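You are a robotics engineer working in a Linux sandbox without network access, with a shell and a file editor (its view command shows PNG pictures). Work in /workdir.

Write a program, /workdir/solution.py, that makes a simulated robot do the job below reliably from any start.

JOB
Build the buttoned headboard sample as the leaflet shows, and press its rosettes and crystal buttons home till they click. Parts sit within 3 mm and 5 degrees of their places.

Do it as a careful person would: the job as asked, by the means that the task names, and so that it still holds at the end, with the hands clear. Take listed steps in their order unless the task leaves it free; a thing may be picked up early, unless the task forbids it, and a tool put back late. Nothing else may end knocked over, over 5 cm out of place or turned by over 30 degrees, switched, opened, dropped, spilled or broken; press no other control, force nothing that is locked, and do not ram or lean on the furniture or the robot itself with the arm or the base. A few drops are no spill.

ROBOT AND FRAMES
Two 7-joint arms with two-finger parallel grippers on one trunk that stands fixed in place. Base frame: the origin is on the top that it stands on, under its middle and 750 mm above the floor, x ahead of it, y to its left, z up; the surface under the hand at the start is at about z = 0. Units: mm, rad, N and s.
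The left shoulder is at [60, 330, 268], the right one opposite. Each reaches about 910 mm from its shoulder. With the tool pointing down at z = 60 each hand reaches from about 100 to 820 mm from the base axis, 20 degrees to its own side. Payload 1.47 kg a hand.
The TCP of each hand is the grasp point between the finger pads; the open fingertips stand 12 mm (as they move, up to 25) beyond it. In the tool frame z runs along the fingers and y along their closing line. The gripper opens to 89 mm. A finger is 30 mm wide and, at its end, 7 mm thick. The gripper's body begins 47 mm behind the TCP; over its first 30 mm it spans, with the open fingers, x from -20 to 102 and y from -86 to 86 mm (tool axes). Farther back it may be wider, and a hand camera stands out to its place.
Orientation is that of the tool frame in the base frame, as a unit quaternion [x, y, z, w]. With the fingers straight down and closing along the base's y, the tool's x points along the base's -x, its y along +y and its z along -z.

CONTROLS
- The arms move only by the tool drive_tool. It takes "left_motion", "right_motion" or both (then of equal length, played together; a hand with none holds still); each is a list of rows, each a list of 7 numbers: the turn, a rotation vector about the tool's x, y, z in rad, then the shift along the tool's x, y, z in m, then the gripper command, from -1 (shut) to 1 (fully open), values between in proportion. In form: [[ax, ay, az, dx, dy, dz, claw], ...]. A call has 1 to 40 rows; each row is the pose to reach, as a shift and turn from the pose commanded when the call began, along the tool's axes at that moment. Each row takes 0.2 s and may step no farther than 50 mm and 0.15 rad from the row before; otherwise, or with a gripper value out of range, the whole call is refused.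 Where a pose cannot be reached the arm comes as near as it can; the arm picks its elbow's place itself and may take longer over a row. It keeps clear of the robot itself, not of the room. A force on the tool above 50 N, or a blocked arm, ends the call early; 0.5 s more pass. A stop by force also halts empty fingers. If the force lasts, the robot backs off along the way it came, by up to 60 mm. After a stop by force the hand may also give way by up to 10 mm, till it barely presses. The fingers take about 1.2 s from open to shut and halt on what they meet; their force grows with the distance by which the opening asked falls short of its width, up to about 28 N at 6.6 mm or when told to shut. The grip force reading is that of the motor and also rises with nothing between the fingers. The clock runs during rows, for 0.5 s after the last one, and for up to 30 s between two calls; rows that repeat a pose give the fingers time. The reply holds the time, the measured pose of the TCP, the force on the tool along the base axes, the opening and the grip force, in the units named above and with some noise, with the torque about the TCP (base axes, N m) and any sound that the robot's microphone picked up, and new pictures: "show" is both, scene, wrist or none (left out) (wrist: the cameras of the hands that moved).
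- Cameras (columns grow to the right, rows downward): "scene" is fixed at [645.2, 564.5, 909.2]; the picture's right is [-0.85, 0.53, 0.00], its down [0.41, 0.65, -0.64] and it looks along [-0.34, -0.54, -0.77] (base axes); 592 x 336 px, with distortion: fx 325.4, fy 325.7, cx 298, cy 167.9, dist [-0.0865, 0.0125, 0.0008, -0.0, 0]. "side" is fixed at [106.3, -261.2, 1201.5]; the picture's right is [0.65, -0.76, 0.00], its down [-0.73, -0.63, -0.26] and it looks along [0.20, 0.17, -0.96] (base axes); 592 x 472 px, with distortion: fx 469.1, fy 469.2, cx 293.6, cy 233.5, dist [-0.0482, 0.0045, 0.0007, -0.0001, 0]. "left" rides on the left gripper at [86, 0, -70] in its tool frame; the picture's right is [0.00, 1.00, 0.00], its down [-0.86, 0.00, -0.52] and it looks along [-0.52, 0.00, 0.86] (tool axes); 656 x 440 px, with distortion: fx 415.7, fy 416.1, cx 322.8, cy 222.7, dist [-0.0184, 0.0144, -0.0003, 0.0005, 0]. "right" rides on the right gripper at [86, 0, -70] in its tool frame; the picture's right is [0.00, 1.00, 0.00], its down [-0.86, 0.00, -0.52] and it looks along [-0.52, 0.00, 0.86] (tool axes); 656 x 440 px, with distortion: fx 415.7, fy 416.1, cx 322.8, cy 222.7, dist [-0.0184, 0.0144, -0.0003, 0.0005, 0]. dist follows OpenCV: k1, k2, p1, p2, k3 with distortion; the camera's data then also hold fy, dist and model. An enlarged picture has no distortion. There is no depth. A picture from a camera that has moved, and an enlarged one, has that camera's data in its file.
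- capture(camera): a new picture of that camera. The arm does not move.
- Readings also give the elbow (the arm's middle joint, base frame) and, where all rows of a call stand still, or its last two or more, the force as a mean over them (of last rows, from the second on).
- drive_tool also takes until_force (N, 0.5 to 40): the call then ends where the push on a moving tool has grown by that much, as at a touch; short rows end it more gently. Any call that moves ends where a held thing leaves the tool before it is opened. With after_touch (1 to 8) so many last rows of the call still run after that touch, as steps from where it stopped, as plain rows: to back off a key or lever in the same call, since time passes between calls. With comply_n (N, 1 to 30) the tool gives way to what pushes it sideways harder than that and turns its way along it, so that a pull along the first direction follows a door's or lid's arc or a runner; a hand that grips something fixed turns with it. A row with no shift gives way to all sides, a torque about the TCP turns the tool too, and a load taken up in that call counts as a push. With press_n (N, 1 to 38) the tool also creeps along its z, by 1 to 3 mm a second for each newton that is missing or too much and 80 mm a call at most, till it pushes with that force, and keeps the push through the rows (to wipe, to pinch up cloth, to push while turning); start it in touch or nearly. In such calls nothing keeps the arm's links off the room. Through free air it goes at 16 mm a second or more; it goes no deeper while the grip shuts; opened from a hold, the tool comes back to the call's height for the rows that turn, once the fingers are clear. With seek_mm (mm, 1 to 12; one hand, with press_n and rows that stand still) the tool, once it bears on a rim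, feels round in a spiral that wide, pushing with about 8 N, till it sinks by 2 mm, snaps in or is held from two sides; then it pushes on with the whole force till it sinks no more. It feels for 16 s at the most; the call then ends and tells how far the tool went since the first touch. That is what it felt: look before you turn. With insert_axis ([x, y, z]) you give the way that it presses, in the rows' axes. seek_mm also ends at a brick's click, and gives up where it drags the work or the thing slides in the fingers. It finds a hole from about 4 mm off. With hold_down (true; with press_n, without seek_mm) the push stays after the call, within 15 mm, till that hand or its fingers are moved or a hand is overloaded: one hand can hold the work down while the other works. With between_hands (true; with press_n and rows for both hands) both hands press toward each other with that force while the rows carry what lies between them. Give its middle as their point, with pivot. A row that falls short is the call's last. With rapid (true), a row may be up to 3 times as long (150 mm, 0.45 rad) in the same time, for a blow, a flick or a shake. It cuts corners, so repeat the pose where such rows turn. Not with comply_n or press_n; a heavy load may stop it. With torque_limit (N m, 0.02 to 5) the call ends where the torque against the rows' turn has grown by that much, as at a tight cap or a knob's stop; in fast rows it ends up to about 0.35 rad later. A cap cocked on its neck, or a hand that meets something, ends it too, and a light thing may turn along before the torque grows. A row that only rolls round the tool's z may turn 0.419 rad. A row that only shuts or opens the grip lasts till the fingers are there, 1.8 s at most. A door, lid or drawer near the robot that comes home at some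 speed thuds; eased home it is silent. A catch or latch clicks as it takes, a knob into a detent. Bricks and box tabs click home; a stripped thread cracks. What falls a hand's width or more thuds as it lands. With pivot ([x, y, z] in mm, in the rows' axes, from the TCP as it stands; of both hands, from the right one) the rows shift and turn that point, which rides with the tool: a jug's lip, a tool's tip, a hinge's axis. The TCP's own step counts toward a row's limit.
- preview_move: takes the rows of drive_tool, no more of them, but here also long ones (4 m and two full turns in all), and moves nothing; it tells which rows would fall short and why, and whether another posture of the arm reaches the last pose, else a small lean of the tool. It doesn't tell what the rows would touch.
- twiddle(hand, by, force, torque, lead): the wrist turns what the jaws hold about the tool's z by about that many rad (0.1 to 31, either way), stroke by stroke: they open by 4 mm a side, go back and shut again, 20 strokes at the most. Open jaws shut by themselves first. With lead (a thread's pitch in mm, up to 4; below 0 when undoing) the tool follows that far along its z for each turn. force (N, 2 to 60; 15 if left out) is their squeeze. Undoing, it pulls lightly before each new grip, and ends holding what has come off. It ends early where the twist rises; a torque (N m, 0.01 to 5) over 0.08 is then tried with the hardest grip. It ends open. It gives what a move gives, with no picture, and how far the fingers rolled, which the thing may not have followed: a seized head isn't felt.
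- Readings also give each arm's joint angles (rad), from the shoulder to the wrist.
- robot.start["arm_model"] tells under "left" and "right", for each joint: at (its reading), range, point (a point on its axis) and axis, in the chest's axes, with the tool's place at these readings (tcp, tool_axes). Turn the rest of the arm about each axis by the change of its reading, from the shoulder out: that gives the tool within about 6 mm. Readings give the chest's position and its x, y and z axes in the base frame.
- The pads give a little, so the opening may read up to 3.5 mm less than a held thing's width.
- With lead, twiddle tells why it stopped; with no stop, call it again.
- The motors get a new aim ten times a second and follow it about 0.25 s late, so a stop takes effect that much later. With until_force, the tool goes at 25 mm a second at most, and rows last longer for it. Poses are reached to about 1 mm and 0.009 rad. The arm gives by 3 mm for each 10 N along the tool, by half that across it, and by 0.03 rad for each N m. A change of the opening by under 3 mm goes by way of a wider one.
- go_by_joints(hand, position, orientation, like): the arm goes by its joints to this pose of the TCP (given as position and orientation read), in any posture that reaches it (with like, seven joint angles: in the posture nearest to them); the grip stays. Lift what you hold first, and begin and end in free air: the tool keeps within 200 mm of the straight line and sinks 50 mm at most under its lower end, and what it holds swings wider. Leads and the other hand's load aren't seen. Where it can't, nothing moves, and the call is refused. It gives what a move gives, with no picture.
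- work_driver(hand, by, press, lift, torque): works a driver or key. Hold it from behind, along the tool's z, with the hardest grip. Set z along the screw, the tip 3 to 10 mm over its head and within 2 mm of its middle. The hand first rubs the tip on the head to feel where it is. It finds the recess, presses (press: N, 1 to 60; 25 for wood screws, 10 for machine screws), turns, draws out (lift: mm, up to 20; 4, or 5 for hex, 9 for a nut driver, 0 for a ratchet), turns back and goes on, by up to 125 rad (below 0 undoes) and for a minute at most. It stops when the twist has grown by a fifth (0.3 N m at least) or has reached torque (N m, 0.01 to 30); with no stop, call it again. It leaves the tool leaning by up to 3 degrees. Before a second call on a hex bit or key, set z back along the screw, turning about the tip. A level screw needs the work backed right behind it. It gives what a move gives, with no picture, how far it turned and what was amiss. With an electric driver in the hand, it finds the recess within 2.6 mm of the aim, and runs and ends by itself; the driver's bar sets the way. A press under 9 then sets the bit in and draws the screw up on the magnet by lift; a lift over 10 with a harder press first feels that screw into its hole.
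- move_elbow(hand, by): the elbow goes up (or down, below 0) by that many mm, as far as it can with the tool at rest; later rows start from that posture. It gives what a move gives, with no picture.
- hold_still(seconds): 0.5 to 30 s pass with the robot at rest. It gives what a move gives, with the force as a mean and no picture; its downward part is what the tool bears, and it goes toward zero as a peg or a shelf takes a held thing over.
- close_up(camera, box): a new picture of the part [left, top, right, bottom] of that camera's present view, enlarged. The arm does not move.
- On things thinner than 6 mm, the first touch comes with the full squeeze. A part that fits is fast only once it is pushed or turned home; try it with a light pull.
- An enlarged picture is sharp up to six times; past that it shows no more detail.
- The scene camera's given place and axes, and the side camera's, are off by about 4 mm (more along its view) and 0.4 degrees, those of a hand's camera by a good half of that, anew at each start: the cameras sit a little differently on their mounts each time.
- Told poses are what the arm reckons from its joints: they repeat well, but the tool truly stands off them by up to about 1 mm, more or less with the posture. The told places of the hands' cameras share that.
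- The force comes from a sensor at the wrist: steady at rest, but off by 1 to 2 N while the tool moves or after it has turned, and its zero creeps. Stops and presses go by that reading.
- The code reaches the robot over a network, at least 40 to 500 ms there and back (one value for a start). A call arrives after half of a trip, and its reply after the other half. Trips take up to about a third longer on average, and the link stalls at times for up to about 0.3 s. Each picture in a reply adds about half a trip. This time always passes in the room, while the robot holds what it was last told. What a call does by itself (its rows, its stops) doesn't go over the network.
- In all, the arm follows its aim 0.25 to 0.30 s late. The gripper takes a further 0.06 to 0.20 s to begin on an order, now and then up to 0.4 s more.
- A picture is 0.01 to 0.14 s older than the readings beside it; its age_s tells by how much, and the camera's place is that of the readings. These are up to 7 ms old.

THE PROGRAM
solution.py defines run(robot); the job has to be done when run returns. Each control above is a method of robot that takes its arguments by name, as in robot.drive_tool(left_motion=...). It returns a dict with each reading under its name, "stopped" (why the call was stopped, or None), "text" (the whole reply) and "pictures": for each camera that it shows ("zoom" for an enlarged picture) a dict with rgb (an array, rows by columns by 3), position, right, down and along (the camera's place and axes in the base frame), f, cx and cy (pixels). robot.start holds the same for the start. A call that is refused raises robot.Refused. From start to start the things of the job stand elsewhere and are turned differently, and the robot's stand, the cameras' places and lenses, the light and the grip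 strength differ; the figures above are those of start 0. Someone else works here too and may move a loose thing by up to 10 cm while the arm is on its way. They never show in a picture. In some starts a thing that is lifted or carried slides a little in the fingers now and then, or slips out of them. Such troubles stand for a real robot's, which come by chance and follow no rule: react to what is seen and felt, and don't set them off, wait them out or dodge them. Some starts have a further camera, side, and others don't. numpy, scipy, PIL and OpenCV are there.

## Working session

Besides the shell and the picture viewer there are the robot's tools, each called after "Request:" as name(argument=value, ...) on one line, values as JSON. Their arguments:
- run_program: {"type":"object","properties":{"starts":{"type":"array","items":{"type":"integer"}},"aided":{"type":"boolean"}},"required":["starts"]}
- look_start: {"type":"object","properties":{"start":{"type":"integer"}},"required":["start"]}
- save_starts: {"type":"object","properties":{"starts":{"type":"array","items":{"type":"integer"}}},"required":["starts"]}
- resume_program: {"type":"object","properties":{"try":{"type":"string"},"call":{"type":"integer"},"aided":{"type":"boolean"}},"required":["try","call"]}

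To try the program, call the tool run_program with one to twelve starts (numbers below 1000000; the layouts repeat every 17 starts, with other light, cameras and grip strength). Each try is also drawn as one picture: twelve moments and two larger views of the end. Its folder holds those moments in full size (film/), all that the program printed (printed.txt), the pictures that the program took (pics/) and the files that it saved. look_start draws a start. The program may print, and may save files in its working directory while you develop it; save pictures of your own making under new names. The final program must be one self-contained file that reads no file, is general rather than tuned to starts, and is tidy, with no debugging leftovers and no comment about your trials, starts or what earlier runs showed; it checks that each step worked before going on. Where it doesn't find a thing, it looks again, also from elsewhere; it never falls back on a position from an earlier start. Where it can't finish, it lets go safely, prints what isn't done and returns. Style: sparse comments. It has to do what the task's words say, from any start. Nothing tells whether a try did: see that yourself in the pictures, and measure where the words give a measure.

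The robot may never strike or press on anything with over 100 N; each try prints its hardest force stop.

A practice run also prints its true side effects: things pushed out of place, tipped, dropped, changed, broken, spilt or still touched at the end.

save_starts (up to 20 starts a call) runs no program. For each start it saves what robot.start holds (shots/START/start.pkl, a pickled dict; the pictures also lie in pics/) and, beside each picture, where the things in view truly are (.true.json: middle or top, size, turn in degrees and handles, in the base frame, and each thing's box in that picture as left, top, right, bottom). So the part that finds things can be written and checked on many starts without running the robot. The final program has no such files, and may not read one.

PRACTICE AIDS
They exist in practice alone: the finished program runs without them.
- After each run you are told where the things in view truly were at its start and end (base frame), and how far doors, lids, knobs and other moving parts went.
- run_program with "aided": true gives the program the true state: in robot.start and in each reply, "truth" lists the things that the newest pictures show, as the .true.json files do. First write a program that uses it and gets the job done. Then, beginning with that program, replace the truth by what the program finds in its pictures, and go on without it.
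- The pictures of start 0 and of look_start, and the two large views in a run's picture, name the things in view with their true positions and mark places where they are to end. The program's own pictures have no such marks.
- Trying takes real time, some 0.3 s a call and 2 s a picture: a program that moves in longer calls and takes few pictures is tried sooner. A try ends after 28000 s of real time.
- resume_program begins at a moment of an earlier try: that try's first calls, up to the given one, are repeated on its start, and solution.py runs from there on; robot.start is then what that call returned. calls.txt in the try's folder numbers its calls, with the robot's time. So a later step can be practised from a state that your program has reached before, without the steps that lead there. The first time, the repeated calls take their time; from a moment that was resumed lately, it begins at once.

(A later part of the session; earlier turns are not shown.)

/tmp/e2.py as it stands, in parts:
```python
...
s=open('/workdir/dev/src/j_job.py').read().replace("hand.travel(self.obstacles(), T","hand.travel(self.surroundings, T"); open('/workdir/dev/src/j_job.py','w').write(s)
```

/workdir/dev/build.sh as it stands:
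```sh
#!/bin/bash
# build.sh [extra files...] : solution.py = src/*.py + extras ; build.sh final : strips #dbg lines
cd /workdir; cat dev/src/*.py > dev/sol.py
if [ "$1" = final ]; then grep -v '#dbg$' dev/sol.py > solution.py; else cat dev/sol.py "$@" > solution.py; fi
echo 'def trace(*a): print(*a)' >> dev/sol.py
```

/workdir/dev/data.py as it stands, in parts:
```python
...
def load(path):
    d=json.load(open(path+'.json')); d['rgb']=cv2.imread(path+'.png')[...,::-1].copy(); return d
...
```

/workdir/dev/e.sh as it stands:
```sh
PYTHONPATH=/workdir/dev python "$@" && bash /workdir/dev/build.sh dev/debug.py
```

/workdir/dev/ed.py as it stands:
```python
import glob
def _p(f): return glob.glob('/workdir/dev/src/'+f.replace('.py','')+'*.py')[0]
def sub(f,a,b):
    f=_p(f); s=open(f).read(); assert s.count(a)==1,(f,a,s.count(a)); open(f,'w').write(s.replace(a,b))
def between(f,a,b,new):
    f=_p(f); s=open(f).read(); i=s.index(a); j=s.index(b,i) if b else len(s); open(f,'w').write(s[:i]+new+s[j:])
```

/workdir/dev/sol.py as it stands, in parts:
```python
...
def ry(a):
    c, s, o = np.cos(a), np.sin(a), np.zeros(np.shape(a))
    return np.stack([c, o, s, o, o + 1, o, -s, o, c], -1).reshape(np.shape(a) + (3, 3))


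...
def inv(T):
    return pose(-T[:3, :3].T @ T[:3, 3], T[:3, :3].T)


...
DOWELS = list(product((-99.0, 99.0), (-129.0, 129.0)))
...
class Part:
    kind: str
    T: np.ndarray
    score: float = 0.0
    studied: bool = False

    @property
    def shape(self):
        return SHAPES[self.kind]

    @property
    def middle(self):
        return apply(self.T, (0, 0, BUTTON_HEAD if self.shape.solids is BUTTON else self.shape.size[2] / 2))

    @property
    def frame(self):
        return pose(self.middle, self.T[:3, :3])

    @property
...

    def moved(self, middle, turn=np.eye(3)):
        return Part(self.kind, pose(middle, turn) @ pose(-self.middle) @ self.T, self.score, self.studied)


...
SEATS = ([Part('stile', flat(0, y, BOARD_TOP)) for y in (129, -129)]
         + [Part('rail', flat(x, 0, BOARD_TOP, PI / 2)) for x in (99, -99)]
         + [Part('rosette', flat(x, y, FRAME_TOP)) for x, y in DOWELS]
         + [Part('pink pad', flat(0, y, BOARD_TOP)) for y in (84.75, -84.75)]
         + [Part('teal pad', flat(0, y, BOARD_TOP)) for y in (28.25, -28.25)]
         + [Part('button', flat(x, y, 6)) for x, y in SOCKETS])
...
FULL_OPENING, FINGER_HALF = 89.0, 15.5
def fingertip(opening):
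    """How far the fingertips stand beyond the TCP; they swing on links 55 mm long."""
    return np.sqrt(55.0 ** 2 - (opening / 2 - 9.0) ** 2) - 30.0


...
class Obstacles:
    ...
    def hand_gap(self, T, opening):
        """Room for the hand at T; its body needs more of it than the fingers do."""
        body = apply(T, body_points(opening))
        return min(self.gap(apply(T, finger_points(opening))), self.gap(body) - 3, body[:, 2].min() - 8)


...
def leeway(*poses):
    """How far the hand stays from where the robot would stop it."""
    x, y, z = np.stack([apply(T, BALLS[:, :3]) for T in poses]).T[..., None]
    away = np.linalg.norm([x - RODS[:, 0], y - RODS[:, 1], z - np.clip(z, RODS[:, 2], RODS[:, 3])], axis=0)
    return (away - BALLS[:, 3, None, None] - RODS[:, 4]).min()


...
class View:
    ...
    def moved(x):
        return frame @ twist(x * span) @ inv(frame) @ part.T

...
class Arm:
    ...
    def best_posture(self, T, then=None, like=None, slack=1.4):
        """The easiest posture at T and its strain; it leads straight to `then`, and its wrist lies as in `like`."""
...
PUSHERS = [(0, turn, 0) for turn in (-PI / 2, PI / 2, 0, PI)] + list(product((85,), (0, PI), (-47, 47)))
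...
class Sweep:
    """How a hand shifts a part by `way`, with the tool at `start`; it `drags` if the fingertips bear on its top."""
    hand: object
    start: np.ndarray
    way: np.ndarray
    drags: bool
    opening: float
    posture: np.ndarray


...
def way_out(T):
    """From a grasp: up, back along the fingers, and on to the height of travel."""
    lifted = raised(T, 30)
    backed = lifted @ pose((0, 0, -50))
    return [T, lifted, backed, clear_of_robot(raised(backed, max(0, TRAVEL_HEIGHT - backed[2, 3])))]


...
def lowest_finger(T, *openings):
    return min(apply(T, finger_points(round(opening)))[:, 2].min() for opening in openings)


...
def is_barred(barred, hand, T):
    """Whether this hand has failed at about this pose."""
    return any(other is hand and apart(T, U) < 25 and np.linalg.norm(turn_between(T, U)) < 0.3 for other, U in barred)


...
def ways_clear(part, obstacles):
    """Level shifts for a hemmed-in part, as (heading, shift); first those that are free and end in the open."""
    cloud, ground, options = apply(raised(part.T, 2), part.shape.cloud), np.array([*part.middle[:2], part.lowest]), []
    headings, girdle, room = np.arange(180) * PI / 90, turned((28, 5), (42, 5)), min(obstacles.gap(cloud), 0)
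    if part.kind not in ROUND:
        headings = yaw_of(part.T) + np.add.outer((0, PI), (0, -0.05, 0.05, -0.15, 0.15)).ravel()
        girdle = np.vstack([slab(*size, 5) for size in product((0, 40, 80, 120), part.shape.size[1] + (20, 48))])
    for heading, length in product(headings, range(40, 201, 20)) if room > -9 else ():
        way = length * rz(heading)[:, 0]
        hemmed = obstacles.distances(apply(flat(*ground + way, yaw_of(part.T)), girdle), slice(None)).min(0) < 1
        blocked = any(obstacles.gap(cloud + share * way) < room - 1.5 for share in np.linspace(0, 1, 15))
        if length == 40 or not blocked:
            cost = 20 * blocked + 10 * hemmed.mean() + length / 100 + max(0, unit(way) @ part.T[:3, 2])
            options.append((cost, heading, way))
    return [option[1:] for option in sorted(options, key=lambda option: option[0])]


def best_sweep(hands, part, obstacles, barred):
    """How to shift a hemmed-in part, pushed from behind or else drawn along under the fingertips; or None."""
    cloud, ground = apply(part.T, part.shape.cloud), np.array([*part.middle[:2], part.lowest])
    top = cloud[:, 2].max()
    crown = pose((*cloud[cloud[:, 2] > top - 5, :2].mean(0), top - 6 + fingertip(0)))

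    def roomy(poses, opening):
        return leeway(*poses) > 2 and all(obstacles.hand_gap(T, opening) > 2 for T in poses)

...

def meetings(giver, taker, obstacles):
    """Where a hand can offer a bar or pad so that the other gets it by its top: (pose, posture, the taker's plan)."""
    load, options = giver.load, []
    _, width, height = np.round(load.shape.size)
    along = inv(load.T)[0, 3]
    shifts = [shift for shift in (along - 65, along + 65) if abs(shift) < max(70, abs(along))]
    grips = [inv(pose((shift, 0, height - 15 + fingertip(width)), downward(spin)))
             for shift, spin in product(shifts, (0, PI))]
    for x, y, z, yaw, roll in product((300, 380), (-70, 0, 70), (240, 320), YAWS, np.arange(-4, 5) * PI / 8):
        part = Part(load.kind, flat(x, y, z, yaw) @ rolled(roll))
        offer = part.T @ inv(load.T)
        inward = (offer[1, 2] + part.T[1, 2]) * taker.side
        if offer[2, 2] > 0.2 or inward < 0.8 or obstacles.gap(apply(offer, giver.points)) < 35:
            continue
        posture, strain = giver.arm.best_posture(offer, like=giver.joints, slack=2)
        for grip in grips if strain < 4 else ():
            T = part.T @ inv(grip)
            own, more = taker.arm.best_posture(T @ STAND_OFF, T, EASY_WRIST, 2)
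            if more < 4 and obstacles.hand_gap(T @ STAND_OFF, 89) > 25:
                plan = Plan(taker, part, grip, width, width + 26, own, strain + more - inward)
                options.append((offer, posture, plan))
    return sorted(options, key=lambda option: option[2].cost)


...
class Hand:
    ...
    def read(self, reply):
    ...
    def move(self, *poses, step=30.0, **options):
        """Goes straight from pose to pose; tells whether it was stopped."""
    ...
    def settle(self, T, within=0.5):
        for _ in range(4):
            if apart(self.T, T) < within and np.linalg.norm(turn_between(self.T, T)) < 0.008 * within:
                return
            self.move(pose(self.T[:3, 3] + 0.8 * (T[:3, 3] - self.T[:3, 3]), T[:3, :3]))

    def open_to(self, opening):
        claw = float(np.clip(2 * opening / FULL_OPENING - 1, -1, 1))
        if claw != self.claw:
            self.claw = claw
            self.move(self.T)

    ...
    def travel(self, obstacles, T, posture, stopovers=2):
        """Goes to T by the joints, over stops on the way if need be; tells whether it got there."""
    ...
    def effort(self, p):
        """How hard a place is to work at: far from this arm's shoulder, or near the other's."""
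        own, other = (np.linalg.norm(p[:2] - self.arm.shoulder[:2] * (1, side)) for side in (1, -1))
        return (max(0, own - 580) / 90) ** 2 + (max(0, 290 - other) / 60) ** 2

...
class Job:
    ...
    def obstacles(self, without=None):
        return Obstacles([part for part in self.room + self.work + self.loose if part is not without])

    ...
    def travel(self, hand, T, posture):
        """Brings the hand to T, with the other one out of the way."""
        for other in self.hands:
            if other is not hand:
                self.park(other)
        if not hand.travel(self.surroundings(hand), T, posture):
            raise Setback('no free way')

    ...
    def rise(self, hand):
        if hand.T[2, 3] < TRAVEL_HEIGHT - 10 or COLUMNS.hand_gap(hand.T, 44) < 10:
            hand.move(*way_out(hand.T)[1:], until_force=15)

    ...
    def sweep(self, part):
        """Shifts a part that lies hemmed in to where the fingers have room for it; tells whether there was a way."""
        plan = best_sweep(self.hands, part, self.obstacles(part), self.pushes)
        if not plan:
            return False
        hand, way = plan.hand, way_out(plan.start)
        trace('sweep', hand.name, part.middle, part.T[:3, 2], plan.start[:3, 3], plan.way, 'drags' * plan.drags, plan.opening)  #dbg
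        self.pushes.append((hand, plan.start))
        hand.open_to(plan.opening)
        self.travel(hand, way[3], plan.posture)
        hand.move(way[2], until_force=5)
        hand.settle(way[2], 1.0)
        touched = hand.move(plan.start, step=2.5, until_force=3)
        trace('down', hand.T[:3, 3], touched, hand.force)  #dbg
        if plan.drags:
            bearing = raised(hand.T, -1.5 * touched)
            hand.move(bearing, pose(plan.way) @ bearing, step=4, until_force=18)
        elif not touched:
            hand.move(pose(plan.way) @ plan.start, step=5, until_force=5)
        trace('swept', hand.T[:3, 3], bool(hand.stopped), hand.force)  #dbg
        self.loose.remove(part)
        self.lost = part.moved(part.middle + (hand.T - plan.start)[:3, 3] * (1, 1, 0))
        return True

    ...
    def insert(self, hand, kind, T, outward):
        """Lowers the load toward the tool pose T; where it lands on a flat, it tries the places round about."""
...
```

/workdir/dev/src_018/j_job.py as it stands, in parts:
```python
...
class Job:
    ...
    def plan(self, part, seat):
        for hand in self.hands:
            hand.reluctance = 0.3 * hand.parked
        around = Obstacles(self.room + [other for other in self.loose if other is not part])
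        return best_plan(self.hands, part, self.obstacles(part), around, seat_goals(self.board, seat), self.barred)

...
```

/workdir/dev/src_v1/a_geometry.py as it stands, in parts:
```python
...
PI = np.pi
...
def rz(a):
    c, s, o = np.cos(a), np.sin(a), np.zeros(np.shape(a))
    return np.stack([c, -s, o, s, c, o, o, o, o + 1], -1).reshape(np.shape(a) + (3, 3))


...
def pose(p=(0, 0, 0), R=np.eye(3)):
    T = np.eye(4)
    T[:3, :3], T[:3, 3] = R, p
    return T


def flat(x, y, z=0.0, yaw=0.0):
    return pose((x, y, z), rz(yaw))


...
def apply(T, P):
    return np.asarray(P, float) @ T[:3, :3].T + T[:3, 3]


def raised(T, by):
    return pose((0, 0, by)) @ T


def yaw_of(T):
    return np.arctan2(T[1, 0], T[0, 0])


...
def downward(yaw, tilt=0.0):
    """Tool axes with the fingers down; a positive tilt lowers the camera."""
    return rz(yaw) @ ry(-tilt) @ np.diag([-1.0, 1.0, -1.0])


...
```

```bash
cd /workdir; for s in 0 4 6 8 14 16; do echo == $s; grep -E "sweep |swept|Stopped|Not seated|FORCED" runs/035_start$s/trace.txt | cut -c1-190 | head -30; done
```

```text
== 0
[216] FORCED lean 1.35 [64.1 94.7 72.1]
[280] FORCED flat [68.5 97.6 44.9]
[371] FORCED lean 1.35 [64.3 93.7 72.1]
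[422] sweep left [546.8  17.4  27.6] [0. 0. 1.] [541.8  17.4  54.9] [-52. -30.   0.] drags 0
[428] swept [489.6 -13.6  58.6] False [ 0.4 -0.1 -0.1]
[449] sweep right [545.5  16.   27.5] [0. 0. 1.] [540.7  17.3  54.8] [-27.8 -28.8   0. ] drags 0
[454] swept [512.3 -11.6  59.1] False [-0.2  0.   0.2]
Stopped: no hand gets at a rosette.
Not seated: 1 x rosette, 2 x pink pad, 2 x teal pad, 8 x button
== 4
[217] FORCED lean 1.35 [63.7 94.8 71.6]
[418] FORCED flat [-67.7  97.9  43. ]
[488] FORCED lean 1.35 [-64.2  94.1  71.6]
[509] sweep left [396.1 111.5  27.5] [0. 0. 1.] [399.7 108.   54.8] [ 59.5 -53.5   0. ] drags 0
[515] swept [459.6  54.5  58.5] False [-0.4 -0.1 -0.1]
[536] sweep left [393.4  78.2  27.3] [-0.  0. -1.] [393.4  78.2  54.6] [ 24.6 -31.5   0. ] drags 0
[542] swept [418.1  46.8  57.9] False [-0.1  0.1  0.1]
[563] sweep left [398.  110.3  27.7] [-0. -0.  1.] [408.  110.3  55. ] [ 57.5 -55.6   0. ] drags 0
[569] swept [465.5  54.2  58.7] False [-0.2 -0.1 -0.1]
[590] sweep right [395.8  75.3  27.8] [-0.3  0.2 -0.9] [390.9  74.7  59.1] [ 21.2 -33.9   0. ] drags 0
[595] swept [412.6  40.6  61.4] False [-0.3 -0.2 -0.3]
Stopped: no hand gets at a rosette.
Not seated: 2 x rosette, 2 x pink pad, 2 x teal pad, 8 x button
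== 6
[248] FORCED flat [68.  97.7 44.7]
[320] FORCED lean 1.20 [-64.1  95.1  71.6]
[392] FORCED flat [-69.2 -97.7  43.1]
[413] sweep left [543.1  98.3  27.2] [0. 0. 1.] [538.2  99.6  54.5] [-29.7 -26.8   0. ] drags 0
[420] swept [508.3  72.9  58.7] False [ 0.3  0.2 -0.4]
[447] sweep left [392.9 -87.6  27.8] [0. 0. 1.] [397.9 -87.6  55.1] [28.8 27.8  0. ] drags 0
[453] swept [426.9 -59.6  58.2] False [-0.1  0.  -0.1]
[474] sweep right [542.   96.7  27.5] [ 0. -0.  1.] [537.2  98.   54.7] [-31.5 -24.6   0. ] drags 0
[479] swept [505.4  73.6  58.6] False [-0.1  0.   0.2]
[506] sweep right [394.9 -86.4  27.6] [ 0. -0.  1.] [394.9 -86.4  54.9] [26.8 29.7  0. ] drags 0
[511] swept [422.  -57.2  58.5] False [ 0.  -0.2  0. ]
[533] sweep left [541.4  96.3  27.4] [ 0. -0.  1.] [509.1  97.   53.7] [39.1 -8.3  0. ]  0
[539] swept [525.1  93.1  53.2] True [ 0.2 -0.4 -0.1]
[574] sweep left [400.4 -80.1  27.7] [ 0. -0.  1.] [437.6 -30.7  43.3] [ 15.  -37.1   0. ]  85
[579] swept [444.8 -44.1  43.6] True [0.6 1.2 0.4]
[600] sweep left [402.9 -82.2  27.7] [ 0. -0.  1.] [ 410.1 -133.7   37.4] [-34.6  20.    0. ]  85
[606] swept [ 395.7 -125.3   38.5] True [ 0.  -0.1 -0.3]
[635] sweep left [391.3 -77.5  27.8] [ 0. -0.  1.] [405.8 -48.8  54.1] [-11.  -38.5   0. ]  0
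[641] swept [401.2 -67.2  55.9] True [0.2 0.  1.9]
Stopped: no hand gets at a rosette.
Not seated: 2 x rosette, 2 x pink pad, 2 x teal pad, 8 x button
== 8
[221] FORCED lean 1.35 [63.7 94.4 72.3]
[299] FORCED flat [-68.6 -98.2  44. ]
[390] sweep left [512.7 -11.6  27.8] [0. 0. 1.] [512.7 -11.6  55. ] [-31.5 -24.6   0. ] drags 0
[394] swept [481.5 -37.   57.4] False [0.1 0.2 0. ]
[415] sweep right [ 370.5 -202.1   27.6] [0. 0. 1.] [ 375.5 -202.1   54.9] [29.7 26.8  0. ] drags 0
[420] swept [ 404.6 -175.1   58.6] False [ 0.  -0.1 -0.1]
[439] sweep right [511.8 -12.5  27.5] [0. 0. 1.] [511.8 -12.5  54.8] [-31.5 -24.6   0. ] drags 0
[444] swept [480.4 -37.4  58.9] False [ 0.   0.  -0.2]
[465] sweep left [ 376.3 -196.6   27.6] [0. 0. 1.] [ 376.3 -196.6   54.9] [23.5 32.4  0. ] drags 0
[471] swept [ 400.4 -164.3   57.6] False [-0.3 -0.2  0.1]
[491] sweep left [511.  -13.4  27.8] [0. 0. 1.] [479.  -12.2  54. ] [40.  -1.4  0. ]  0
[496] swept [493.2 -13.2  53.4] True [-1.1  0.5  0.5]
[517] sweep right [ 377.6 -195.7   27.5] [0. 0. 1.] [ 413.1 -144.9   43.1] [ 16.3 -36.5   0. ]  85
[522] swept [ 419.5 -157.7   43.1] True [0.1 2.4 0.4]
[541] sweep left [513.3 -13.3  27.5] [0. 0. 1.] [508.5 -45.5  53.8] [-1.4 40.   0. ]  0
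[547] swept [508.2 -23.3  56.2] True [0.5 0.  1.8]
[568] sweep right [ 380.2 -199.2   27.6] [-0. -0.  1.] [ 380.6 -166.8   53.9] [  6.9 -39.4   0. ]  0
[574] swept [ 384.9 -184.6   54.6] True [-0.1  0.1  0.1]
[593] sweep right [ 382.1 -206.9   27.6] [ 0. -0.  1.] [ 428.6 -166.3   43.2] [-38.   12.4   0. ]  85
[599] swept [ 412.1 -160.4   43.7] True [ 0.3  0.2 -0.1]
Stopped: no hand gets at a rosette.
Not seated: 2 x rosette, 2 x pink pad, 2 x teal pad, 8 x button
== 14
[214] FORCED flat [-67.8  97.8  43.6]
[285] FORCED lean 1.20 [-64.2  93.8  72.1]
[432] sweep left [369.2  86.3  27.2] [ 0. -0.  1.] [374.2  86.3  54.5] [ 30.6 -25.7   0. ] drags 0
[436] swept [404.8  59.9  75.5] False [-0.1  0.  -0.2]
[455] sweep right [369.1  86.3  27.1] [ 0. -0.  1.] [374.1  86.3  54.4] [ 32.4 -23.5   0. ] drags 0
[461] swept [407.3  65.4  70.8] False [-0.6  1.   8.8]
Stopped: no hand gets at a rosette.
Not seated: 2 x rosette, 2 x pink pad, 2 x teal pad, 8 x button
== 16
[264] FORCED lean 1.35 [64.4 93.8 72.6]
[337] FORCED flat [67.9 97.6 44.5]
[404] FORCED lean 1.35 [-64.8 -95.1  72.7]
[425] sweep left [499.7 180.6  27.2] [0. 0. 1.] [499.7 180.6  54.5] [-31.5 -24.6   0. ] drags 0
[431] swept [467.9 155.7  59.4] False [ 0.  -0.1  0. ]
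[450] sweep left [388.9  -6.8  31.8] [0.6 0.8 0.1] [362.  -23.6  63.4] [33.9 21.2  0. ]  0
[455] swept [378.2 -14.2  65. ] True [-0.4 -0.2  1. ]
[476] sweep right [498.9 178.9  27.4] [-0.  0.  1.] [498.9 178.9  54.7] [-32.4 -23.5   0. ] drags 0
[481] swept [467.5 156.6  57.5] False [-0.1  0.2 -0.1]
[500] sweep right [390.1  -6.6  31.6] [0.6 0.8 0.1] [363.3 -23.4  63.2] [33.9 21.2  0. ]  0
[506] swept [384.1  -9.7  64.7] True [ 0.1  0.  -0.1]
[632] sweep left [497.9 178.1  27.4] [-0.  0.  1.] [447.2 147.2  43. ] [ 36.  -17.5   0. ]  85
[638] swept [461.3 140.2  43.4] True [-0.1 -0.1  0.2]
[657] sweep left [509.4 172.9  27.3] [0. 0. 1.] [470.5 125.   42.9] [-13.7  37.6   0. ]  85
[662] swept [462.  146.2  43.9] True [-0.6 -2.1  0.2]
[681] sweep left [506.7 183.4  27.4] [0. 0. 1.] [505.9 151.3  53.6] [-2.8 39.9  0. ]  0
[686] swept [505.  169.7  53.8] True [ 0.2  0.1 -0.2]
Stopped: no hand gets at a rosette.
Not seated: 1 x rosette, 2 x pink pad, 2 x teal pad, 8 x button
```

```bash
cd /workdir/dev; grep -n "def downward" -A6 src/a_geometry.py; cat > /tmp/e1.py <<'EOF'
from ed import *
between('h_plan', 'def best_sweep(', 'def meetings(', '''def pushes(part, heading):
    """Poses in which the fingers stand behind a part, as (opening, pose)."""
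    cloud = apply(part.T, part.shape.cloud) - part.ground
    behind = (cloud @ rz(heading)[:, 0]).min() - 18
    heights = [z for z in (5, 11, 18, 22, 28) if z < cloud[:, 2].max() - 5]
    starts = [(opening, pose(part.ground + rz(heading) @ (behind, middle + aside, z + fingertip(opening)),
                             downward(heading + turn)))
              for z, (opening, turn, middle), aside in product(heights, PUSHERS, (0, -3, 3, -6, 6))]
    return sorted(starts, key=lambda start: start[0])


def hooks(part, heading, opening=24):
    """The same for a finger on a rosette that lies flat: its edge behind the dome, or its corner in the hole."""
    if part.kind != 'rosette' or 0.2 < part.lean < 2.7:
        return []
    face_up = part.lean < 1
    top = apply(part.T, (0, 0, 15 if face_up else 3))
    ways = product((-5, -3.5), (0,), (0, -4, 4, -7, 7)) if face_up else [(3.5, 0.7, -13.5), (3.5, -0.7, 13.5)]
    return [(opening, pose(top + (edge + opening / 2) * rz(heading)[:, 0], downward(heading + turn, tilt))
             @ pose((aside, 0, -fingertip(opening)))) for (edge, tilt, aside), turn in product(ways, (-PI / 2, PI / 2))]


def best_sweep(hands, part, obstacles, barred):
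    """How to shift a hemmed-in part, pushed from behind or else drawn along from above; or None."""
    def roomy(poses, opening):
        return leeway(*poses) > 2 and all(obstacles.hand_gap(T, opening) > 2 for T in poses)

    @lru_cache(None)
    def starts(heading):
        return [(drags, opening, T) for drags, offered in enumerate((pushes, hooks))
                for opening, T in offered(part, heading) if roomy(way_out(T), opening)]

    for heading, way in ways_clear(part, obstacles):
        for drags, opening, start in starts(heading):
            course = [pose(share * way) @ start for share in np.linspace(1, 0, 15)]
            if roomy(course, opening):
                for hand in sorted(hands, key=lambda hand: hand.effort(part.ground)):
                    posture, strain = hand.arm.best_posture(way_out(start)[3], course[0])
                    if strain < 3 and not is_barred(barred, hand, start):
                        return Sweep(hand, start, way, drags, opening, posture)


''')
sub('h_plan', "    cloud, ground, options = apply(raised(part.T, 2), part.shape.cloud), np.array([*part.middle[:2], part.lowest]), []\n", "    cloud, options = apply(raised(part.T, 2), part.shape.cloud), []\n")
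sub('h_plan', "apply(flat(*ground + way, yaw_of(part.T)), girdle)", "apply(flat(*part.ground + way, yaw_of(part.T)), girdle)")
sub('h_plan', "it `drags` if the fingertips bear on its top", "it `drags` if a finger bears on its top")
sub('b_parts', "    def moved(self", "    @property\n    def ground(self):\n        return np.array([*self.middle[:2], self.lowest])\n\n    def moved(self")
sub('j_job', """            bearing = raised(hand.T, -1.5 * touched)
            hand.move(bearing, pose(plan.way) @ bearing, step=4, until_force=18)""", """            bearing = raised(hand.T, -0.8)
            hand.move(bearing, pose(plan.way) @ bearing, step=3, until_force=15)""")
EOF
bash e.sh /tmp/e1.py; awk 'length>120' src/*.py | grep -v dbg; sed -n '/^\[5[23][0-9]\]/p' ../runs/035_start4/trace.txt | cut -c1-200; grep -nE "^ *5(3[0-9]|4[0-3])" ../runs/035_start4/calls.txt | cut -c1-160; grep "board" ../runs/035_start4/trace.txt | head -2
```

```text
88:def downward(yaw, tilt=0.0):
89-    """Tool axes with the fingers down; a positive tilt lowers the camera."""
90-    return rz(yaw) @ ry(-tilt) @ np.diag([-1.0, 1.0, -1.0])
91-
92-
93-def box(xs, ys, zs):
94-    return np.array(list(product(xs, ys, zs)), float)
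[527] survey 4
[527] board again [-0.8  0.1  0. ] share 0.69
[527] suspects rosette [(array([396.1, 109. ,  27. ]), 0.81), (array([537.1, -14. ,  27. ]), 0.5), (array([543.1,  22. ,  27. ]), 0.48), (array([ 522.1, -104. ,   27. ]), 0.43)]
[536]    round [398.  110.3  27.7] lean 5 match 0.249 share 0.78
[536]    round [398.  110.3  27.5] lean 16 match 0.238 share 0.67
[536]    round [398.  110.3  27.6] lean 14 match 0.233 share 0.73
[536] study rosette [396.1 109.   27. ] 0.80 -> [398.  110.3  27.7] lean 0.01 low 18.6 score 0.71 True 4
[536] sweep left [393.4  78.2  27.3] [-0.  0. -1.] [393.4  78.2  54.6] [ 24.6 -31.5   0. ] drags 0
530:530 1208.6 s capture
531:531 1212.9 s go_by_joints
532:532 1213.0 s capture
533:533 1215.7 s go_by_joints
534:534 1215.7 s capture
535:535 1220.0 s go_by_joints
536:536 1220.1 s capture
537:537 1246.5 s drive_tool
538:538 1249.3 s go_by_joints
539:539 1253.3 s go_by_joints
540:540 1254.9 s drive_tool
541:541 1262.0 s drive_tool
542:542 1265.0 s drive_tool
543:543 1269.8 s drive_tool
[76] board [454.4   7.3   0. ] -0.09097143751987519 leaflet [634.1 -19.7   0. ] holder [285.4 -12.6  12.8]
[227] board again [0.5 0.7 0. ] share 0.81
```

```bash
cd /workdir/dev; cat > x_drag.py <<'EOF'


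# dev: hooks on flat rosettes (resume 035_start4 at call 536)
class _R:
    def __init__(s, r):
        s.r = r; s.Refused = r.Refused; s.start = dict(pickle.load(open('/workdir/shots/0/start.pkl', 'rb'))); s.start.update({k: v for k, v in r.start.items() if k != 'pictures'})
    def __getattr__(s, n): return getattr(s.r, n)
def _where(robot):
    o = robot.capture(camera='scene'); t = [t for t in o['truth'] if 'rosette' in t['name'] and 20 < t['centre'][2] < 39]
    return t
def run(robot):
    global print
    print = _print
    robot = _R(robot); job = Job(robot)
    for h in job.hands: h.claw = 2 * h.opening / FULL_OPENING - 1
    job.board = Part('board', flat(454.6, 7.8, 0, -0.091)); job.leaflet = Part('leaflet', flat(634.1, -19.7, 0, -0.091)); job.holder = Part('holder', flat(285.4, -12.6, 0, -0.091 + PI / 2))
    job.seated = {s: s for s in SEATS[:4]}
    print(_where(robot))
    down = Part('rosette', pose((393.4, 78.2, 36.3), ry(PI))); up = Part('rosette', flat(398, 110.3, 18.6))
    job.loose = [down, up]
    for part in (down, up):
        print('sweep', job.sweep(part)); 
        for h in job.hands: job.rise(h)
        now = _where(robot); print(now)
        if job.lost:
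            t = min(now, key=lambda t: np.linalg.norm(np.array(t['centre']) - job.lost.middle)); job.loose.append(part.moved(np.array(t['centre'], float))); job.lost = None
EOF
cd ..; bash dev/build.sh dev/debug.py dev/x_drag.py
```

```text
(no output)
```

Request:
resume_program(try="035_start4", call=536, aided=true)

```text
start 4: the program ran to its end; ended at 1262 s after 11 calls; force stops 0; side effects: none; picture: runs/037_start4/film.png
truly, at the start (base frame, mm): plywood backboard middle [454.0, 7.0, 24.0], turned -95.0 degrees; short stile middle [441.0, -196.0, 9.0], turned -6.0 degrees; long rail middle [431.0, -330.0, 9.0], turned -178.0 degrees; short stile middle [466.0, -263.0, 9.0], turned -2.0 degrees; long rail middle [452.0, -389.0, 9.0], turned 2.0 degrees; pink velvet pad middle [364.0, 305.0, 13.0], turned -6.0 degrees; teal velvet pad middle [187.0, 209.0, 13.0], turned -12.0 degrees; teal velvet pad middle [509.0, 263.0, 13.0], turned 175.0 degrees; pink velvet pad middle [656.0, 305.0, 13.0], turned 174.0 degrees; corner rosette middle [446.0, 456.0, 9.0], turned -20.0 degrees; corner rosette middle [555.0, 424.0, 9.0], turned -35.0 degrees; corner rosette middle [278.0, 272.0, 9.0], turned 20.0 degrees; corner rosette middle [317.0, 529.0, 9.0], turned -75.0 degrees; crystal stud button middle [288.0, 141.0, 31.0], turned 89.0 degrees; crystal stud button middle [172.0, -91.0, 25.0], turned -177.0 degrees; crystal stud button middle [215.0, -140.0, 25.0], turned 4.0 degrees
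truly, at the end (base frame, mm): plywood backboard middle [454.0, 7.0, 24.0], turned -95.0 degrees; short stile middle [441.0, -122.0, 27.0], turned -5.0 degrees; long rail middle [354.0, 17.0, 27.0], turned -95.0 degrees; short stile middle [466.0, 136.0, 27.0], turned -5.0 degrees; long rail middle [553.0, -2.0, 27.0], turned 85.0 degrees; pink velvet pad middle [364.0, 305.0, 13.0], turned -6.0 degrees; teal velvet pad middle [187.0, 209.0, 13.0], turned -12.0 degrees; teal velvet pad middle [509.0, 263.0, 13.0], turned 175.0 degrees; pink velvet pad middle [656.0, 305.0, 13.0], turned 174.0 degrees; corner rosette middle [564.0, 126.0, 45.0], turned 4.0 degrees; corner rosette middle [343.0, -112.0, 45.0], turned 135.0 degrees; corner rosette middle [397.0, 111.0, 27.0], turned 89.0 degrees; corner rosette middle [396.0, 76.0, 27.0], turned 134.0 degrees; crystal stud button middle [288.0, 142.0, 31.0], turned 89.0 degrees; crystal stud button middle [172.0, -91.0, 25.0], turned -177.0 degrees; crystal stud button middle [202.0, -184.0, 23.0], turned -31.0 degrees
[{'name': 'corner rosette', 'centre': [397.0, 111.0, 27.0], 'size': [28.0, 28.0, 18.0], 'yaw': 89.0, 'tilt': 0, 'foot_top_z': [18.0, 36.0]}, {'name': 'corner rosette', 'centre': [393.0, 78.0, 27.0], 'size': [28.0, 28.0, 18.0], 'yaw': 138.0, 'tilt': 180, 'foot_top_z': [18.0, 36.0]}]
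[0] sweep left [393.4  78.2  27.3] [ 0.  0. -1.] [398.4  62.5  61.1] [ 24.6 -31.5   0. ] drags 24
[0] via [ 504.3 -210.9  300. ]
[0] down [398.6  61.8  62.7] True [-0.1 -0.1  0. ]
[0] swept [422.8  30.7  61.6] False [0.1 0.3 0.2]
sweep True
[{'name': 'corner rosette', 'centre': [397.0, 111.0, 27.0], 'size': [28.0, 28.0, 18.0], 'yaw': 89.0, 'tilt': 0, 'foot_top_z': [18.0, 36.0]}, {'name': 'corner rosette', 'centre': [396.0, 76.0, 27.0], 'size': [28.0, 28.0, 18.0], 'yaw': 134.0, 'tilt': 180, 'foot_top_z': [18.0, 36.0]}]
sweep False
[{'name': 'corner rosette', 'centre': [397.0, 111.0, 27.0], 'size': [28.0, 28.0, 18.0], 'yaw': 89.0, 'tilt': 0, 'foot_top_z': [18.0, 36.0]}, {'name': 'corner rosette', 'centre': [396.0, 76.0, 27.0], 'size': [28.0, 28.0, 18.0], 'yaw': 134.0, 'tilt': 180, 'foot_top_z': [18.0, 36.0]}]
```

```bash
cd /workdir/dev; cat > /tmp/e1.py <<'EOF'
from ed import *
sub('j_job', "bearing = raised(hand.T, -0.8)", "bearing = raised(hand.T, -2)")
EOF
bash e.sh /tmp/e1.py; python3 - <<'EOF'
s=open('x_drag.py').read()
s=s.replace("for part in (down, up):","for k in (0, 0, 0, 1):\n        part = min(job.loose, key=lambda p: p.lean * (1 if k else -1))")
s=s.replace("t = min(now, key=lambda t: np.linalg.norm(np.array(t['centre']) - job.lost.middle))","t = min(now, key=lambda t: t['tilt'] * (1 if k else -1))")
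open('x_drag.py','w').write(s)
EOF
cd ..; bash dev/build.sh dev/debug.py dev/x_drag.py
```

```text
(no output)
```

Request:
resume_program(try="035_start4", call=536, aided=true)

```text
start 4: the program ran to its end; ended at 1337 s after 33 calls; force stops 0; side effects: none; picture: runs/038_start4/film.png
truly, at the start (base frame, mm): plywood backboard middle [454.0, 7.0, 24.0], turned -95.0 degrees; short stile middle [441.0, -196.0, 9.0], turned -6.0 degrees; long rail middle [431.0, -330.0, 9.0], turned -178.0 degrees; short stile middle [466.0, -263.0, 9.0], turned -2.0 degrees; long rail middle [452.0, -389.0, 9.0], turned 2.0 degrees; pink velvet pad middle [364.0, 305.0, 13.0], turned -6.0 degrees; teal velvet pad middle [187.0, 209.0, 13.0], turned -12.0 degrees; teal velvet pad middle [509.0, 263.0, 13.0], turned 175.0 degrees; pink velvet pad middle [656.0, 305.0, 13.0], turned 174.0 degrees; corner rosette middle [446.0, 456.0, 9.0], turned -20.0 degrees; corner rosette middle [555.0, 424.0, 9.0], turned -35.0 degrees; corner rosette middle [278.0, 272.0, 9.0], turned 20.0 degrees; corner rosette middle [317.0, 529.0, 9.0], turned -75.0 degrees; crystal stud button middle [288.0, 141.0, 31.0], turned 89.0 degrees; crystal stud button middle [172.0, -91.0, 25.0], turned -177.0 degrees; crystal stud button middle [215.0, -140.0, 25.0], turned 4.0 degrees
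truly, at the end (base frame, mm): plywood backboard middle [454.0, 7.0, 24.0], turned -95.0 degrees; short stile middle [441.0, -122.0, 27.0], turned -5.0 degrees; long rail middle [355.0, 17.0, 27.0], turned -95.0 degrees; short stile middle [466.0, 136.0, 27.0], turned -5.0 degrees; long rail middle [553.0, -2.0, 27.0], turned 85.0 degrees; pink velvet pad middle [364.0, 305.0, 13.0], turned -6.0 degrees; teal velvet pad middle [187.0, 209.0, 13.0], turned -12.0 degrees; teal velvet pad middle [509.0, 263.0, 13.0], turned 175.0 degrees; pink velvet pad middle [656.0, 305.0, 13.0], turned 174.0 degrees; corner rosette middle [564.0, 126.0, 45.0], turned 4.0 degrees; corner rosette middle [343.0, -112.0, 45.0], turned 135.0 degrees; corner rosette middle [492.0, 78.0, 27.0], turned 92.0 degrees; corner rosette middle [395.0, 74.0, 27.0], turned -166.0 degrees; crystal stud button middle [288.0, 142.0, 31.0], turned 89.0 degrees; crystal stud button middle [172.0, -91.0, 25.0], turned -177.0 degrees; crystal stud button middle [202.0, -184.0, 23.0], turned -31.0 degrees
[{'name': 'corner rosette', 'centre': [397.0, 111.0, 27.0], 'size': [28.0, 28.0, 18.0], 'yaw': 89.0, 'tilt': 0, 'foot_top_z': [18.0, 36.0]}, {'name': 'corner rosette', 'centre': [393.0, 78.0, 27.0], 'size': [28.0, 28.0, 18.0], 'yaw': 138.0, 'tilt': 180, 'foot_top_z': [18.0, 36.0]}]
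[0] sweep left [393.4  78.2  27.3] [ 0.  0. -1.] [398.4  62.5  61.1] [ 24.6 -31.5   0. ] drags 24
[0] via [ 504.3 -210.9  300. ]
[0] down [396.3  60.6  64.6] True [-0.3 -0.1  0.1]
[0] swept [420.9  30.1  62.4] False [0.1 0.3 0.1]
sweep True
[{'name': 'corner rosette', 'centre': [397.0, 111.0, 27.0], 'size': [28.0, 28.0, 18.0], 'yaw': 89.0, 'tilt': 0, 'foot_top_z': [18.0, 36.0]}, {'name': 'corner rosette', 'centre': [393.0, 77.0, 27.0], 'size': [28.0, 28.0, 18.0], 'yaw': 169.0, 'tilt': 180, 'foot_top_z': [18.0, 36.0]}]
[0] sweep right [393.  77.  27.] [ 0.  0. -1.] [398.6  61.4  60.8] [ 25.7 -30.6   0. ] drags 24
[0] via [ 427.1 -428.4  300. ]
[0] down [398.7  61.   61.7] True [ 0.  -0.2  0.9]
[0] swept [424.2  30.   59.3] False [0.4 0.5 0.1]
sweep True
[{'name': 'corner rosette', 'centre': [397.0, 111.0, 27.0], 'size': [28.0, 28.0, 18.0], 'yaw': 89.0, 'tilt': 0, 'foot_top_z': [18.0, 36.0]}, {'name': 'corner rosette', 'centre': [391.0, 73.0, 28.0], 'size': [28.0, 28.0, 18.0], 'yaw': -165.0, 'tilt': 161, 'foot_top_z': [14.0, 41.0]}]
[0] sweep left [391.  73.  28.] [ 0.  0. -1.] [405.6  65.3  61.8] [ 26.8 -29.7   0. ] drags 24
[0] via [ 427.1 -428.4  300. ]
[0] down [407.6  66.2  65.8] True [-0.3  0.1  1. ]
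[0] swept [433.9  36.8  63.3] False [0.  0.3 0. ]
sweep True
[{'name': 'corner rosette', 'centre': [397.0, 111.0, 27.0], 'size': [28.0, 28.0, 18.0], 'yaw': 89.0, 'tilt': 0, 'foot_top_z': [18.0, 36.0]}, {'name': 'corner rosette', 'centre': [395.0, 74.0, 27.0], 'size': [28.0, 28.0, 18.0], 'yaw': -166.0, 'tilt': 180, 'foot_top_z': [18.0, 36.0]}]
[0] sweep left [398.  110.3  27.6] [0. 0. 1.] [404.8 103.9  58.5] [ 95.1 -30.9   0. ] drags 24
[0] down [404.7 104.   60.5] True [-0.1  0.2  0.5]
[0] swept [499.3  72.6  59.4] False [-3.1  0.9  5.4]
sweep True
[{'name': 'corner rosette', 'centre': [492.0, 78.0, 27.0], 'size': [28.0, 28.0, 18.0], 'yaw': 92.0, 'tilt': 0, 'foot_top_z': [18.0, 36.0]}, {'name': 'corner rosette', 'centre': [395.0, 74.0, 27.0], 'size': [28.0, 28.0, 18.0], 'yaw': -166.0, 'tilt': 180, 'foot_top_z': [18.0, 36.0]}]
```

```bash
cd /workdir/dev; cat > /tmp/e1.py <<'EOF'
from ed import *
between('h_plan', 'def hooks(', 'def best_sweep(', '''def hooks(part, heading, opening=24):
    """The same for a finger on the rear half of a flat rosette: it catches the dome, or tips one that is face down."""
    if part.kind != 'rosette' or 0.2 < part.lean < 2.7:
        return []
    z = (15 if part.lean < 1 else 6) + fingertip(opening)
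    return [(opening, pose(part.ground + rz(heading) @ (opening / 2 - back, aside, z), downward(heading + turn)))
            for back, aside, turn in product((5, 3.5), (0, -4, 4, -7, 7), (-PI / 2, PI / 2))]


''')
sub('j_job', "touched = hand.move(plan.start, step=2.5, until_force=3)", "touched = hand.move(plan.start, step=2.5, until_force=10 if plan.drags else 3)")
EOF
bash e.sh /tmp/e1.py; python3 - <<'EOF'
s=open('x_drag.py').read()
s=s.replace("for k in (0, 0, 0, 1):","for k in (0,):")
open('x_drag.py','w').write(s)
EOF
cd ..; bash dev/build.sh dev/debug.py dev/x_drag.py
```

```text
(no output)
```

Request:
resume_program(try="035_start4", call=536, aided=true)

```text
start 4: the program ran to its end; ended at 1254 s after 10 calls; force stops 0; side effects: none; picture: runs/039_start4/film.png
truly, at the start (base frame, mm): plywood backboard middle [454.0, 7.0, 24.0], turned -95.0 degrees; short stile middle [441.0, -196.0, 9.0], turned -6.0 degrees; long rail middle [431.0, -330.0, 9.0], turned -178.0 degrees; short stile middle [466.0, -263.0, 9.0], turned -2.0 degrees; long rail middle [452.0, -389.0, 9.0], turned 2.0 degrees; pink velvet pad middle [364.0, 305.0, 13.0], turned -6.0 degrees; teal velvet pad middle [187.0, 209.0, 13.0], turned -12.0 degrees; teal velvet pad middle [509.0, 263.0, 13.0], turned 175.0 degrees; pink velvet pad middle [656.0, 305.0, 13.0], turned 174.0 degrees; corner rosette middle [446.0, 456.0, 9.0], turned -20.0 degrees; corner rosette middle [555.0, 424.0, 9.0], turned -35.0 degrees; corner rosette middle [278.0, 272.0, 9.0], turned 20.0 degrees; corner rosette middle [317.0, 529.0, 9.0], turned -75.0 degrees; crystal stud button middle [288.0, 141.0, 31.0], turned 89.0 degrees; crystal stud button middle [172.0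, -91.0, 25.0], turned -177.0 degrees; crystal stud button middle [215.0, -140.0, 25.0], turned 4.0 degrees
truly, at the end (base frame, mm): plywood backboard middle [454.0, 7.0, 24.0], turned -95.0 degrees; short stile middle [441.0, -122.0, 27.0], turned -5.0 degrees; long rail middle [354.0, 17.0, 27.0], turned -95.0 degrees; short stile middle [466.0, 136.0, 27.0], turned -5.0 degrees; long rail middle [553.0, -2.0, 27.0], turned 85.0 degrees; pink velvet pad middle [364.0, 305.0, 13.0], turned -6.0 degrees; teal velvet pad middle [187.0, 209.0, 13.0], turned -12.0 degrees; teal velvet pad middle [509.0, 263.0, 13.0], turned 175.0 degrees; pink velvet pad middle [656.0, 305.0, 13.0], turned 174.0 degrees; corner rosette middle [564.0, 126.0, 45.0], turned 4.0 degrees; corner rosette middle [343.0, -112.0, 45.0], turned 135.0 degrees; corner rosette middle [397.0, 111.0, 27.0], turned 89.0 degrees; corner rosette middle [400.0, 63.0, 27.0], turned 106.0 degrees; crystal stud button middle [288.0, 142.0, 31.0], turned 89.0 degrees; crystal stud button middle [172.0, -91.0, 25.0], turned -177.0 degrees; crystal stud button middle [202.0, -184.0, 23.0], turned -31.0 degrees
[{'name': 'corner rosette', 'centre': [397.0, 111.0, 27.0], 'size': [28.0, 28.0, 18.0], 'yaw': 89.0, 'tilt': 0, 'foot_top_z': [18.0, 36.0]}, {'name': 'corner rosette', 'centre': [393.0, 78.0, 27.0], 'size': [28.0, 28.0, 18.0], 'yaw': 138.0, 'tilt': 180, 'foot_top_z': [18.0, 36.0]}]
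[0] sweep left [393.4  78.2  27.3] [ 0.  0. -1.] [452.9  62.   42.9] [-28.8 -27.8   0. ]  85
[0] via [ 504.3 -210.9  300. ]
[0] down [453.   61.7  43.3] False [ 0.1 -0.1  0.2]
[0] swept [442.4  47.   45.4] True [ 2.5  0.  -0.1]
sweep True
[{'name': 'corner rosette', 'centre': [397.0, 111.0, 27.0], 'size': [28.0, 28.0, 18.0], 'yaw': 89.0, 'tilt': 0, 'foot_top_z': [18.0, 36.0]}, {'name': 'corner rosette', 'centre': [400.0, 63.0, 27.0], 'size': [28.0, 28.0, 18.0], 'yaw': 106.0, 'tilt': 180, 'foot_top_z': [18.0, 36.0]}]
```

```bash
cd /workdir/dev; cat > /tmp/e1.py <<'EOF'
from ed import *
sub('h_plan', "(15 if part.lean < 1 else 6)", "(15 if part.lean < 1 else 11.5)")
EOF
bash e.sh /tmp/e1.py; sed -i 's/down = Part(.rosette., pose((393.4, 78.2, 36.3), ry(PI)))/down = Part("rosette", pose((393.6, 78.2, 36.3), ry(PI)))/' x_drag.py; cat > /tmp/t.py <<'EOF'
import sys; sys.path.insert(0,'/workdir/dev')
from sol import *
board = Part('board', flat(454.6, 7.8, 0, -0.091))
work=[board]+[Part('dowel', board.T @ flat(x, y)) for x, y in DOWELS]+[Part(s.kind, board.T@s.T) for s in SEATS[:4]]
down = Part('rosette', pose((393.6, 78.2, 36.3), ry(PI))); up = Part('rosette', flat(398, 110.3, 18.6))
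print(apply(inv(board.T), down.middle))
ob=Obstacles(work+[up])
for h in np.radians([-90,-80,-70,-60,-45,-30,-15,-5,5]):
    print(round(np.degrees(h)), np.round([ob.hand_gap(T,24) for o,T in hooks(down,h)][::2],1))
EOF
cd /tmp && python3 /tmp/t.py; cd /workdir; bash dev/build.sh dev/debug.py dev/x_drag.py
```

```text
[-67.14516551  64.56536803  27.3       ]
-90 [-0.7 -2.8  2.2 -2.8  2.2 -0.6 -2.8  2.2 -2.8  2.2]
-80 [-2.4 -2.8  1.5 -2.8  2.2 -2.  -2.8  1.9 -2.8  2.2]
-70 [-2.8 -2.8  0.1 -2.8  2.2 -2.8 -2.8  0.8 -2.8  2.2]
-60 [-2.8 -2.8 -0.9 -2.8 -0.6 -2.8 -2.8  0.1 -2.8  0.8]
-45 [-2.8 -2.8 -4.5 -2.8 -6.2 -2.5 -2.8 -3.3 -2.8 -4.8]
-30 [-2.  -2.8 -3.5 -2.8 -6.5 -0.6 -2.3 -3.4 -2.8 -6.4]
-15 [ 0.9  0.2 -1.3 -0.3 -4.3  2.4  1.7 -1.3  1.2 -4.3]
-5 [ 2.8  2.8  0.4  2.8 -2.1  2.8  2.8 -0.2  2.8 -2.9]
5 [ 0.8  1.5  0.1  2.  -0.4  2.3  2.8  1.6  2.8  0. ]
```

Request:
resume_program(try="035_start4", call=536, aided=true)

```text
start 4: the program ran to its end; ended at 1251 s after 11 calls; force stops 0; side effects: none; picture: runs/040_start4/film.png
truly, at the start (base frame, mm): plywood backboard middle [454.0, 7.0, 24.0], turned -95.0 degrees; short stile middle [441.0, -196.0, 9.0], turned -6.0 degrees; long rail middle [431.0, -330.0, 9.0], turned -178.0 degrees; short stile middle [466.0, -263.0, 9.0], turned -2.0 degrees; long rail middle [452.0, -389.0, 9.0], turned 2.0 degrees; pink velvet pad middle [364.0, 305.0, 13.0], turned -6.0 degrees; teal velvet pad middle [187.0, 209.0, 13.0], turned -12.0 degrees; teal velvet pad middle [509.0, 263.0, 13.0], turned 175.0 degrees; pink velvet pad middle [656.0, 305.0, 13.0], turned 174.0 degrees; corner rosette middle [446.0, 456.0, 9.0], turned -20.0 degrees; corner rosette middle [555.0, 424.0, 9.0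], turned -35.0 degrees; corner rosette middle [278.0, 272.0, 9.0], turned 20.0 degrees; corner rosette middle [317.0, 529.0, 9.0], turned -75.0 degrees; crystal stud button middle [288.0, 141.0, 31.0], turned 89.0 degrees; crystal stud button middle [172.0, -91.0, 25.0], turned -177.0 degrees; crystal stud button middle [215.0, -140.0, 25.0], turned 4.0 degrees
truly, at the end (base frame, mm): plywood backboard middle [454.0, 7.0, 24.0], turned -95.0 degrees; short stile middle [441.0, -122.0, 27.0], turned -5.0 degrees; long rail middle [354.0, 17.0, 27.0], turned -95.0 degrees; short stile middle [466.0, 136.0, 27.0], turned -5.0 degrees; long rail middle [553.0, -2.0, 27.0], turned 85.0 degrees; pink velvet pad middle [364.0, 305.0, 13.0], turned -6.0 degrees; teal velvet pad middle [187.0, 209.0, 13.0], turned -12.0 degrees; teal velvet pad middle [509.0, 263.0, 13.0], turned 175.0 degrees; pink velvet pad middle [656.0, 305.0, 13.0], turned 174.0 degrees; corner rosette middle [564.0, 126.0, 45.0], turned 4.0 degrees; corner rosette middle [343.0, -112.0, 45.0], turned 135.0 degrees; corner rosette middle [397.0, 111.0, 27.0], turned 89.0 degrees; corner rosette middle [395.0, 77.0, 27.0], turned 138.0 degrees; crystal stud button middle [288.0, 142.0, 31.0], turned 89.0 degrees; crystal stud button middle [172.0, -91.0, 25.0], turned -177.0 degrees; crystal stud button middle [202.0, -184.0, 23.0], turned -31.0 degrees
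[{'name': 'corner rosette', 'centre': [397.0, 111.0, 27.0], 'size': [28.0, 28.0, 18.0], 'yaw': 89.0, 'tilt': 0, 'foot_top_z': [18.0, 36.0]}, {'name': 'corner rosette', 'centre': [393.0, 78.0, 27.0], 'size': [28.0, 28.0, 18.0], 'yaw': 138.0, 'tilt': 180, 'foot_top_z': [18.0, 36.0]}]
[0] sweep left [393.6  78.2  27.3] [ 0.  0. -1.] [403.3  72.9  54.7] [ 22.5 -55.6   0. ] drags 24
[0] via [ 504.3 -210.9  300. ]
[0] down [403.8  72.6  60.6] True [-0.6  0.5  2.1]
[0] swept [425.5  17.3  58.5] False [ 0.   0.3 -0.1]
sweep True
[{'name': 'corner rosette', 'centre': [397.0, 111.0, 27.0], 'size': [28.0, 28.0, 18.0], 'yaw': 89.0, 'tilt': 0, 'foot_top_z': [18.0, 36.0]}, {'name': 'corner rosette', 'centre': [395.0, 77.0, 27.0], 'size': [28.0, 28.0, 18.0], 'yaw': 138.0, 'tilt': 180, 'foot_top_z': [18.0, 36.0]}]
```

```bash
cd /workdir/dev; cat > x_drag2.py <<'EOF'


class _R:
    def __init__(s, r):
        s.r = r; s.Refused = r.Refused; s.start = dict(pickle.load(open('/workdir/shots/0/start.pkl', 'rb'))); s.start.update({k: v for k, v in r.start.items() if k != 'pictures'})
    def __getattr__(s, n): return getattr(s.r, n)
def _where(robot):
    o = robot.capture(camera='scene'); t = [t for t in o['truth'] if 'rosette' in t['name'] and 20 < t['centre'][2] < 39]
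    return max(t, key=lambda t: t['tilt'])
def run(robot):
    global print
    print = _print
    robot = _R(robot); job = Job(robot)
    for h in job.hands: h.claw = 2 * h.opening / FULL_OPENING - 1
    job.board = Part('board', flat(454.6, 7.8, 0, -0.091)); job.leaflet = Part('leaflet', flat(634.1, -19.7, 0, -0.091)); job.holder = Part('holder', flat(285.4, -12.6, 0, -0.091 + PI / 2))
    job.seated = {s: s for s in SEATS[:4]}
    hand = job.hands[0]; heading = -0.3; d = rz(heading)[:, 0]; opening = 30; first = True
    for roll, back in ((0.25, 6), (0.25, 2), (0.0, -1.0)):
        t = _where(robot); print(t); c = np.array(t['centre'], float) + (0.5, 0, 0)
        best = None
        for turn in (-PI / 2, PI / 2):
            R0 = downward(heading + turn); s = np.sign(R0[:, 1] @ d)
            R = Rotation.from_rotvec(roll * np.cross((0, 0, 1), d)).as_matrix() @ R0
            T = pose((*(c - back * d)[:2], 33), R) @ pose((0, s * opening / 2, -fingertip(opening)))
            q, strain = hand.arm.best_posture(way_out(T)[3], T)
            if best is None or strain < best[0]: best = (strain, T, q)
        _, T, q = best; print('roll', roll, 'back', back, 'z axis', T[:3, 2] * 10, 'lowest', lowest_finger(T, opening))
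        hand.open_to(opening)
        if first: job.travel(hand, way_out(T)[3], q); first = False
        hand.move(raised(T, 30)); hand.settle(raised(T, 15)); print(hand.move(T, step=2, until_force=3), hand.T[:3, 3] - T[:3, 3])
        B = raised(hand.T, -1.5)
        for k in (0, 3, 6, 10):
            hand.move(*[pose(k * d) @ B] * 3, step=3); print('   ', k, hand.T[:3, 3] - B[:3, 3], 'along %.1f up %.1f' % (hand.force @ d, hand.force[2]))
        hand.move(raised(hand.T, 40), step=8)
    print(_where(robot))
EOF
cd ..; bash dev/build.sh dev/debug.py dev/x_drag2.py
```

```text
(no output)
```

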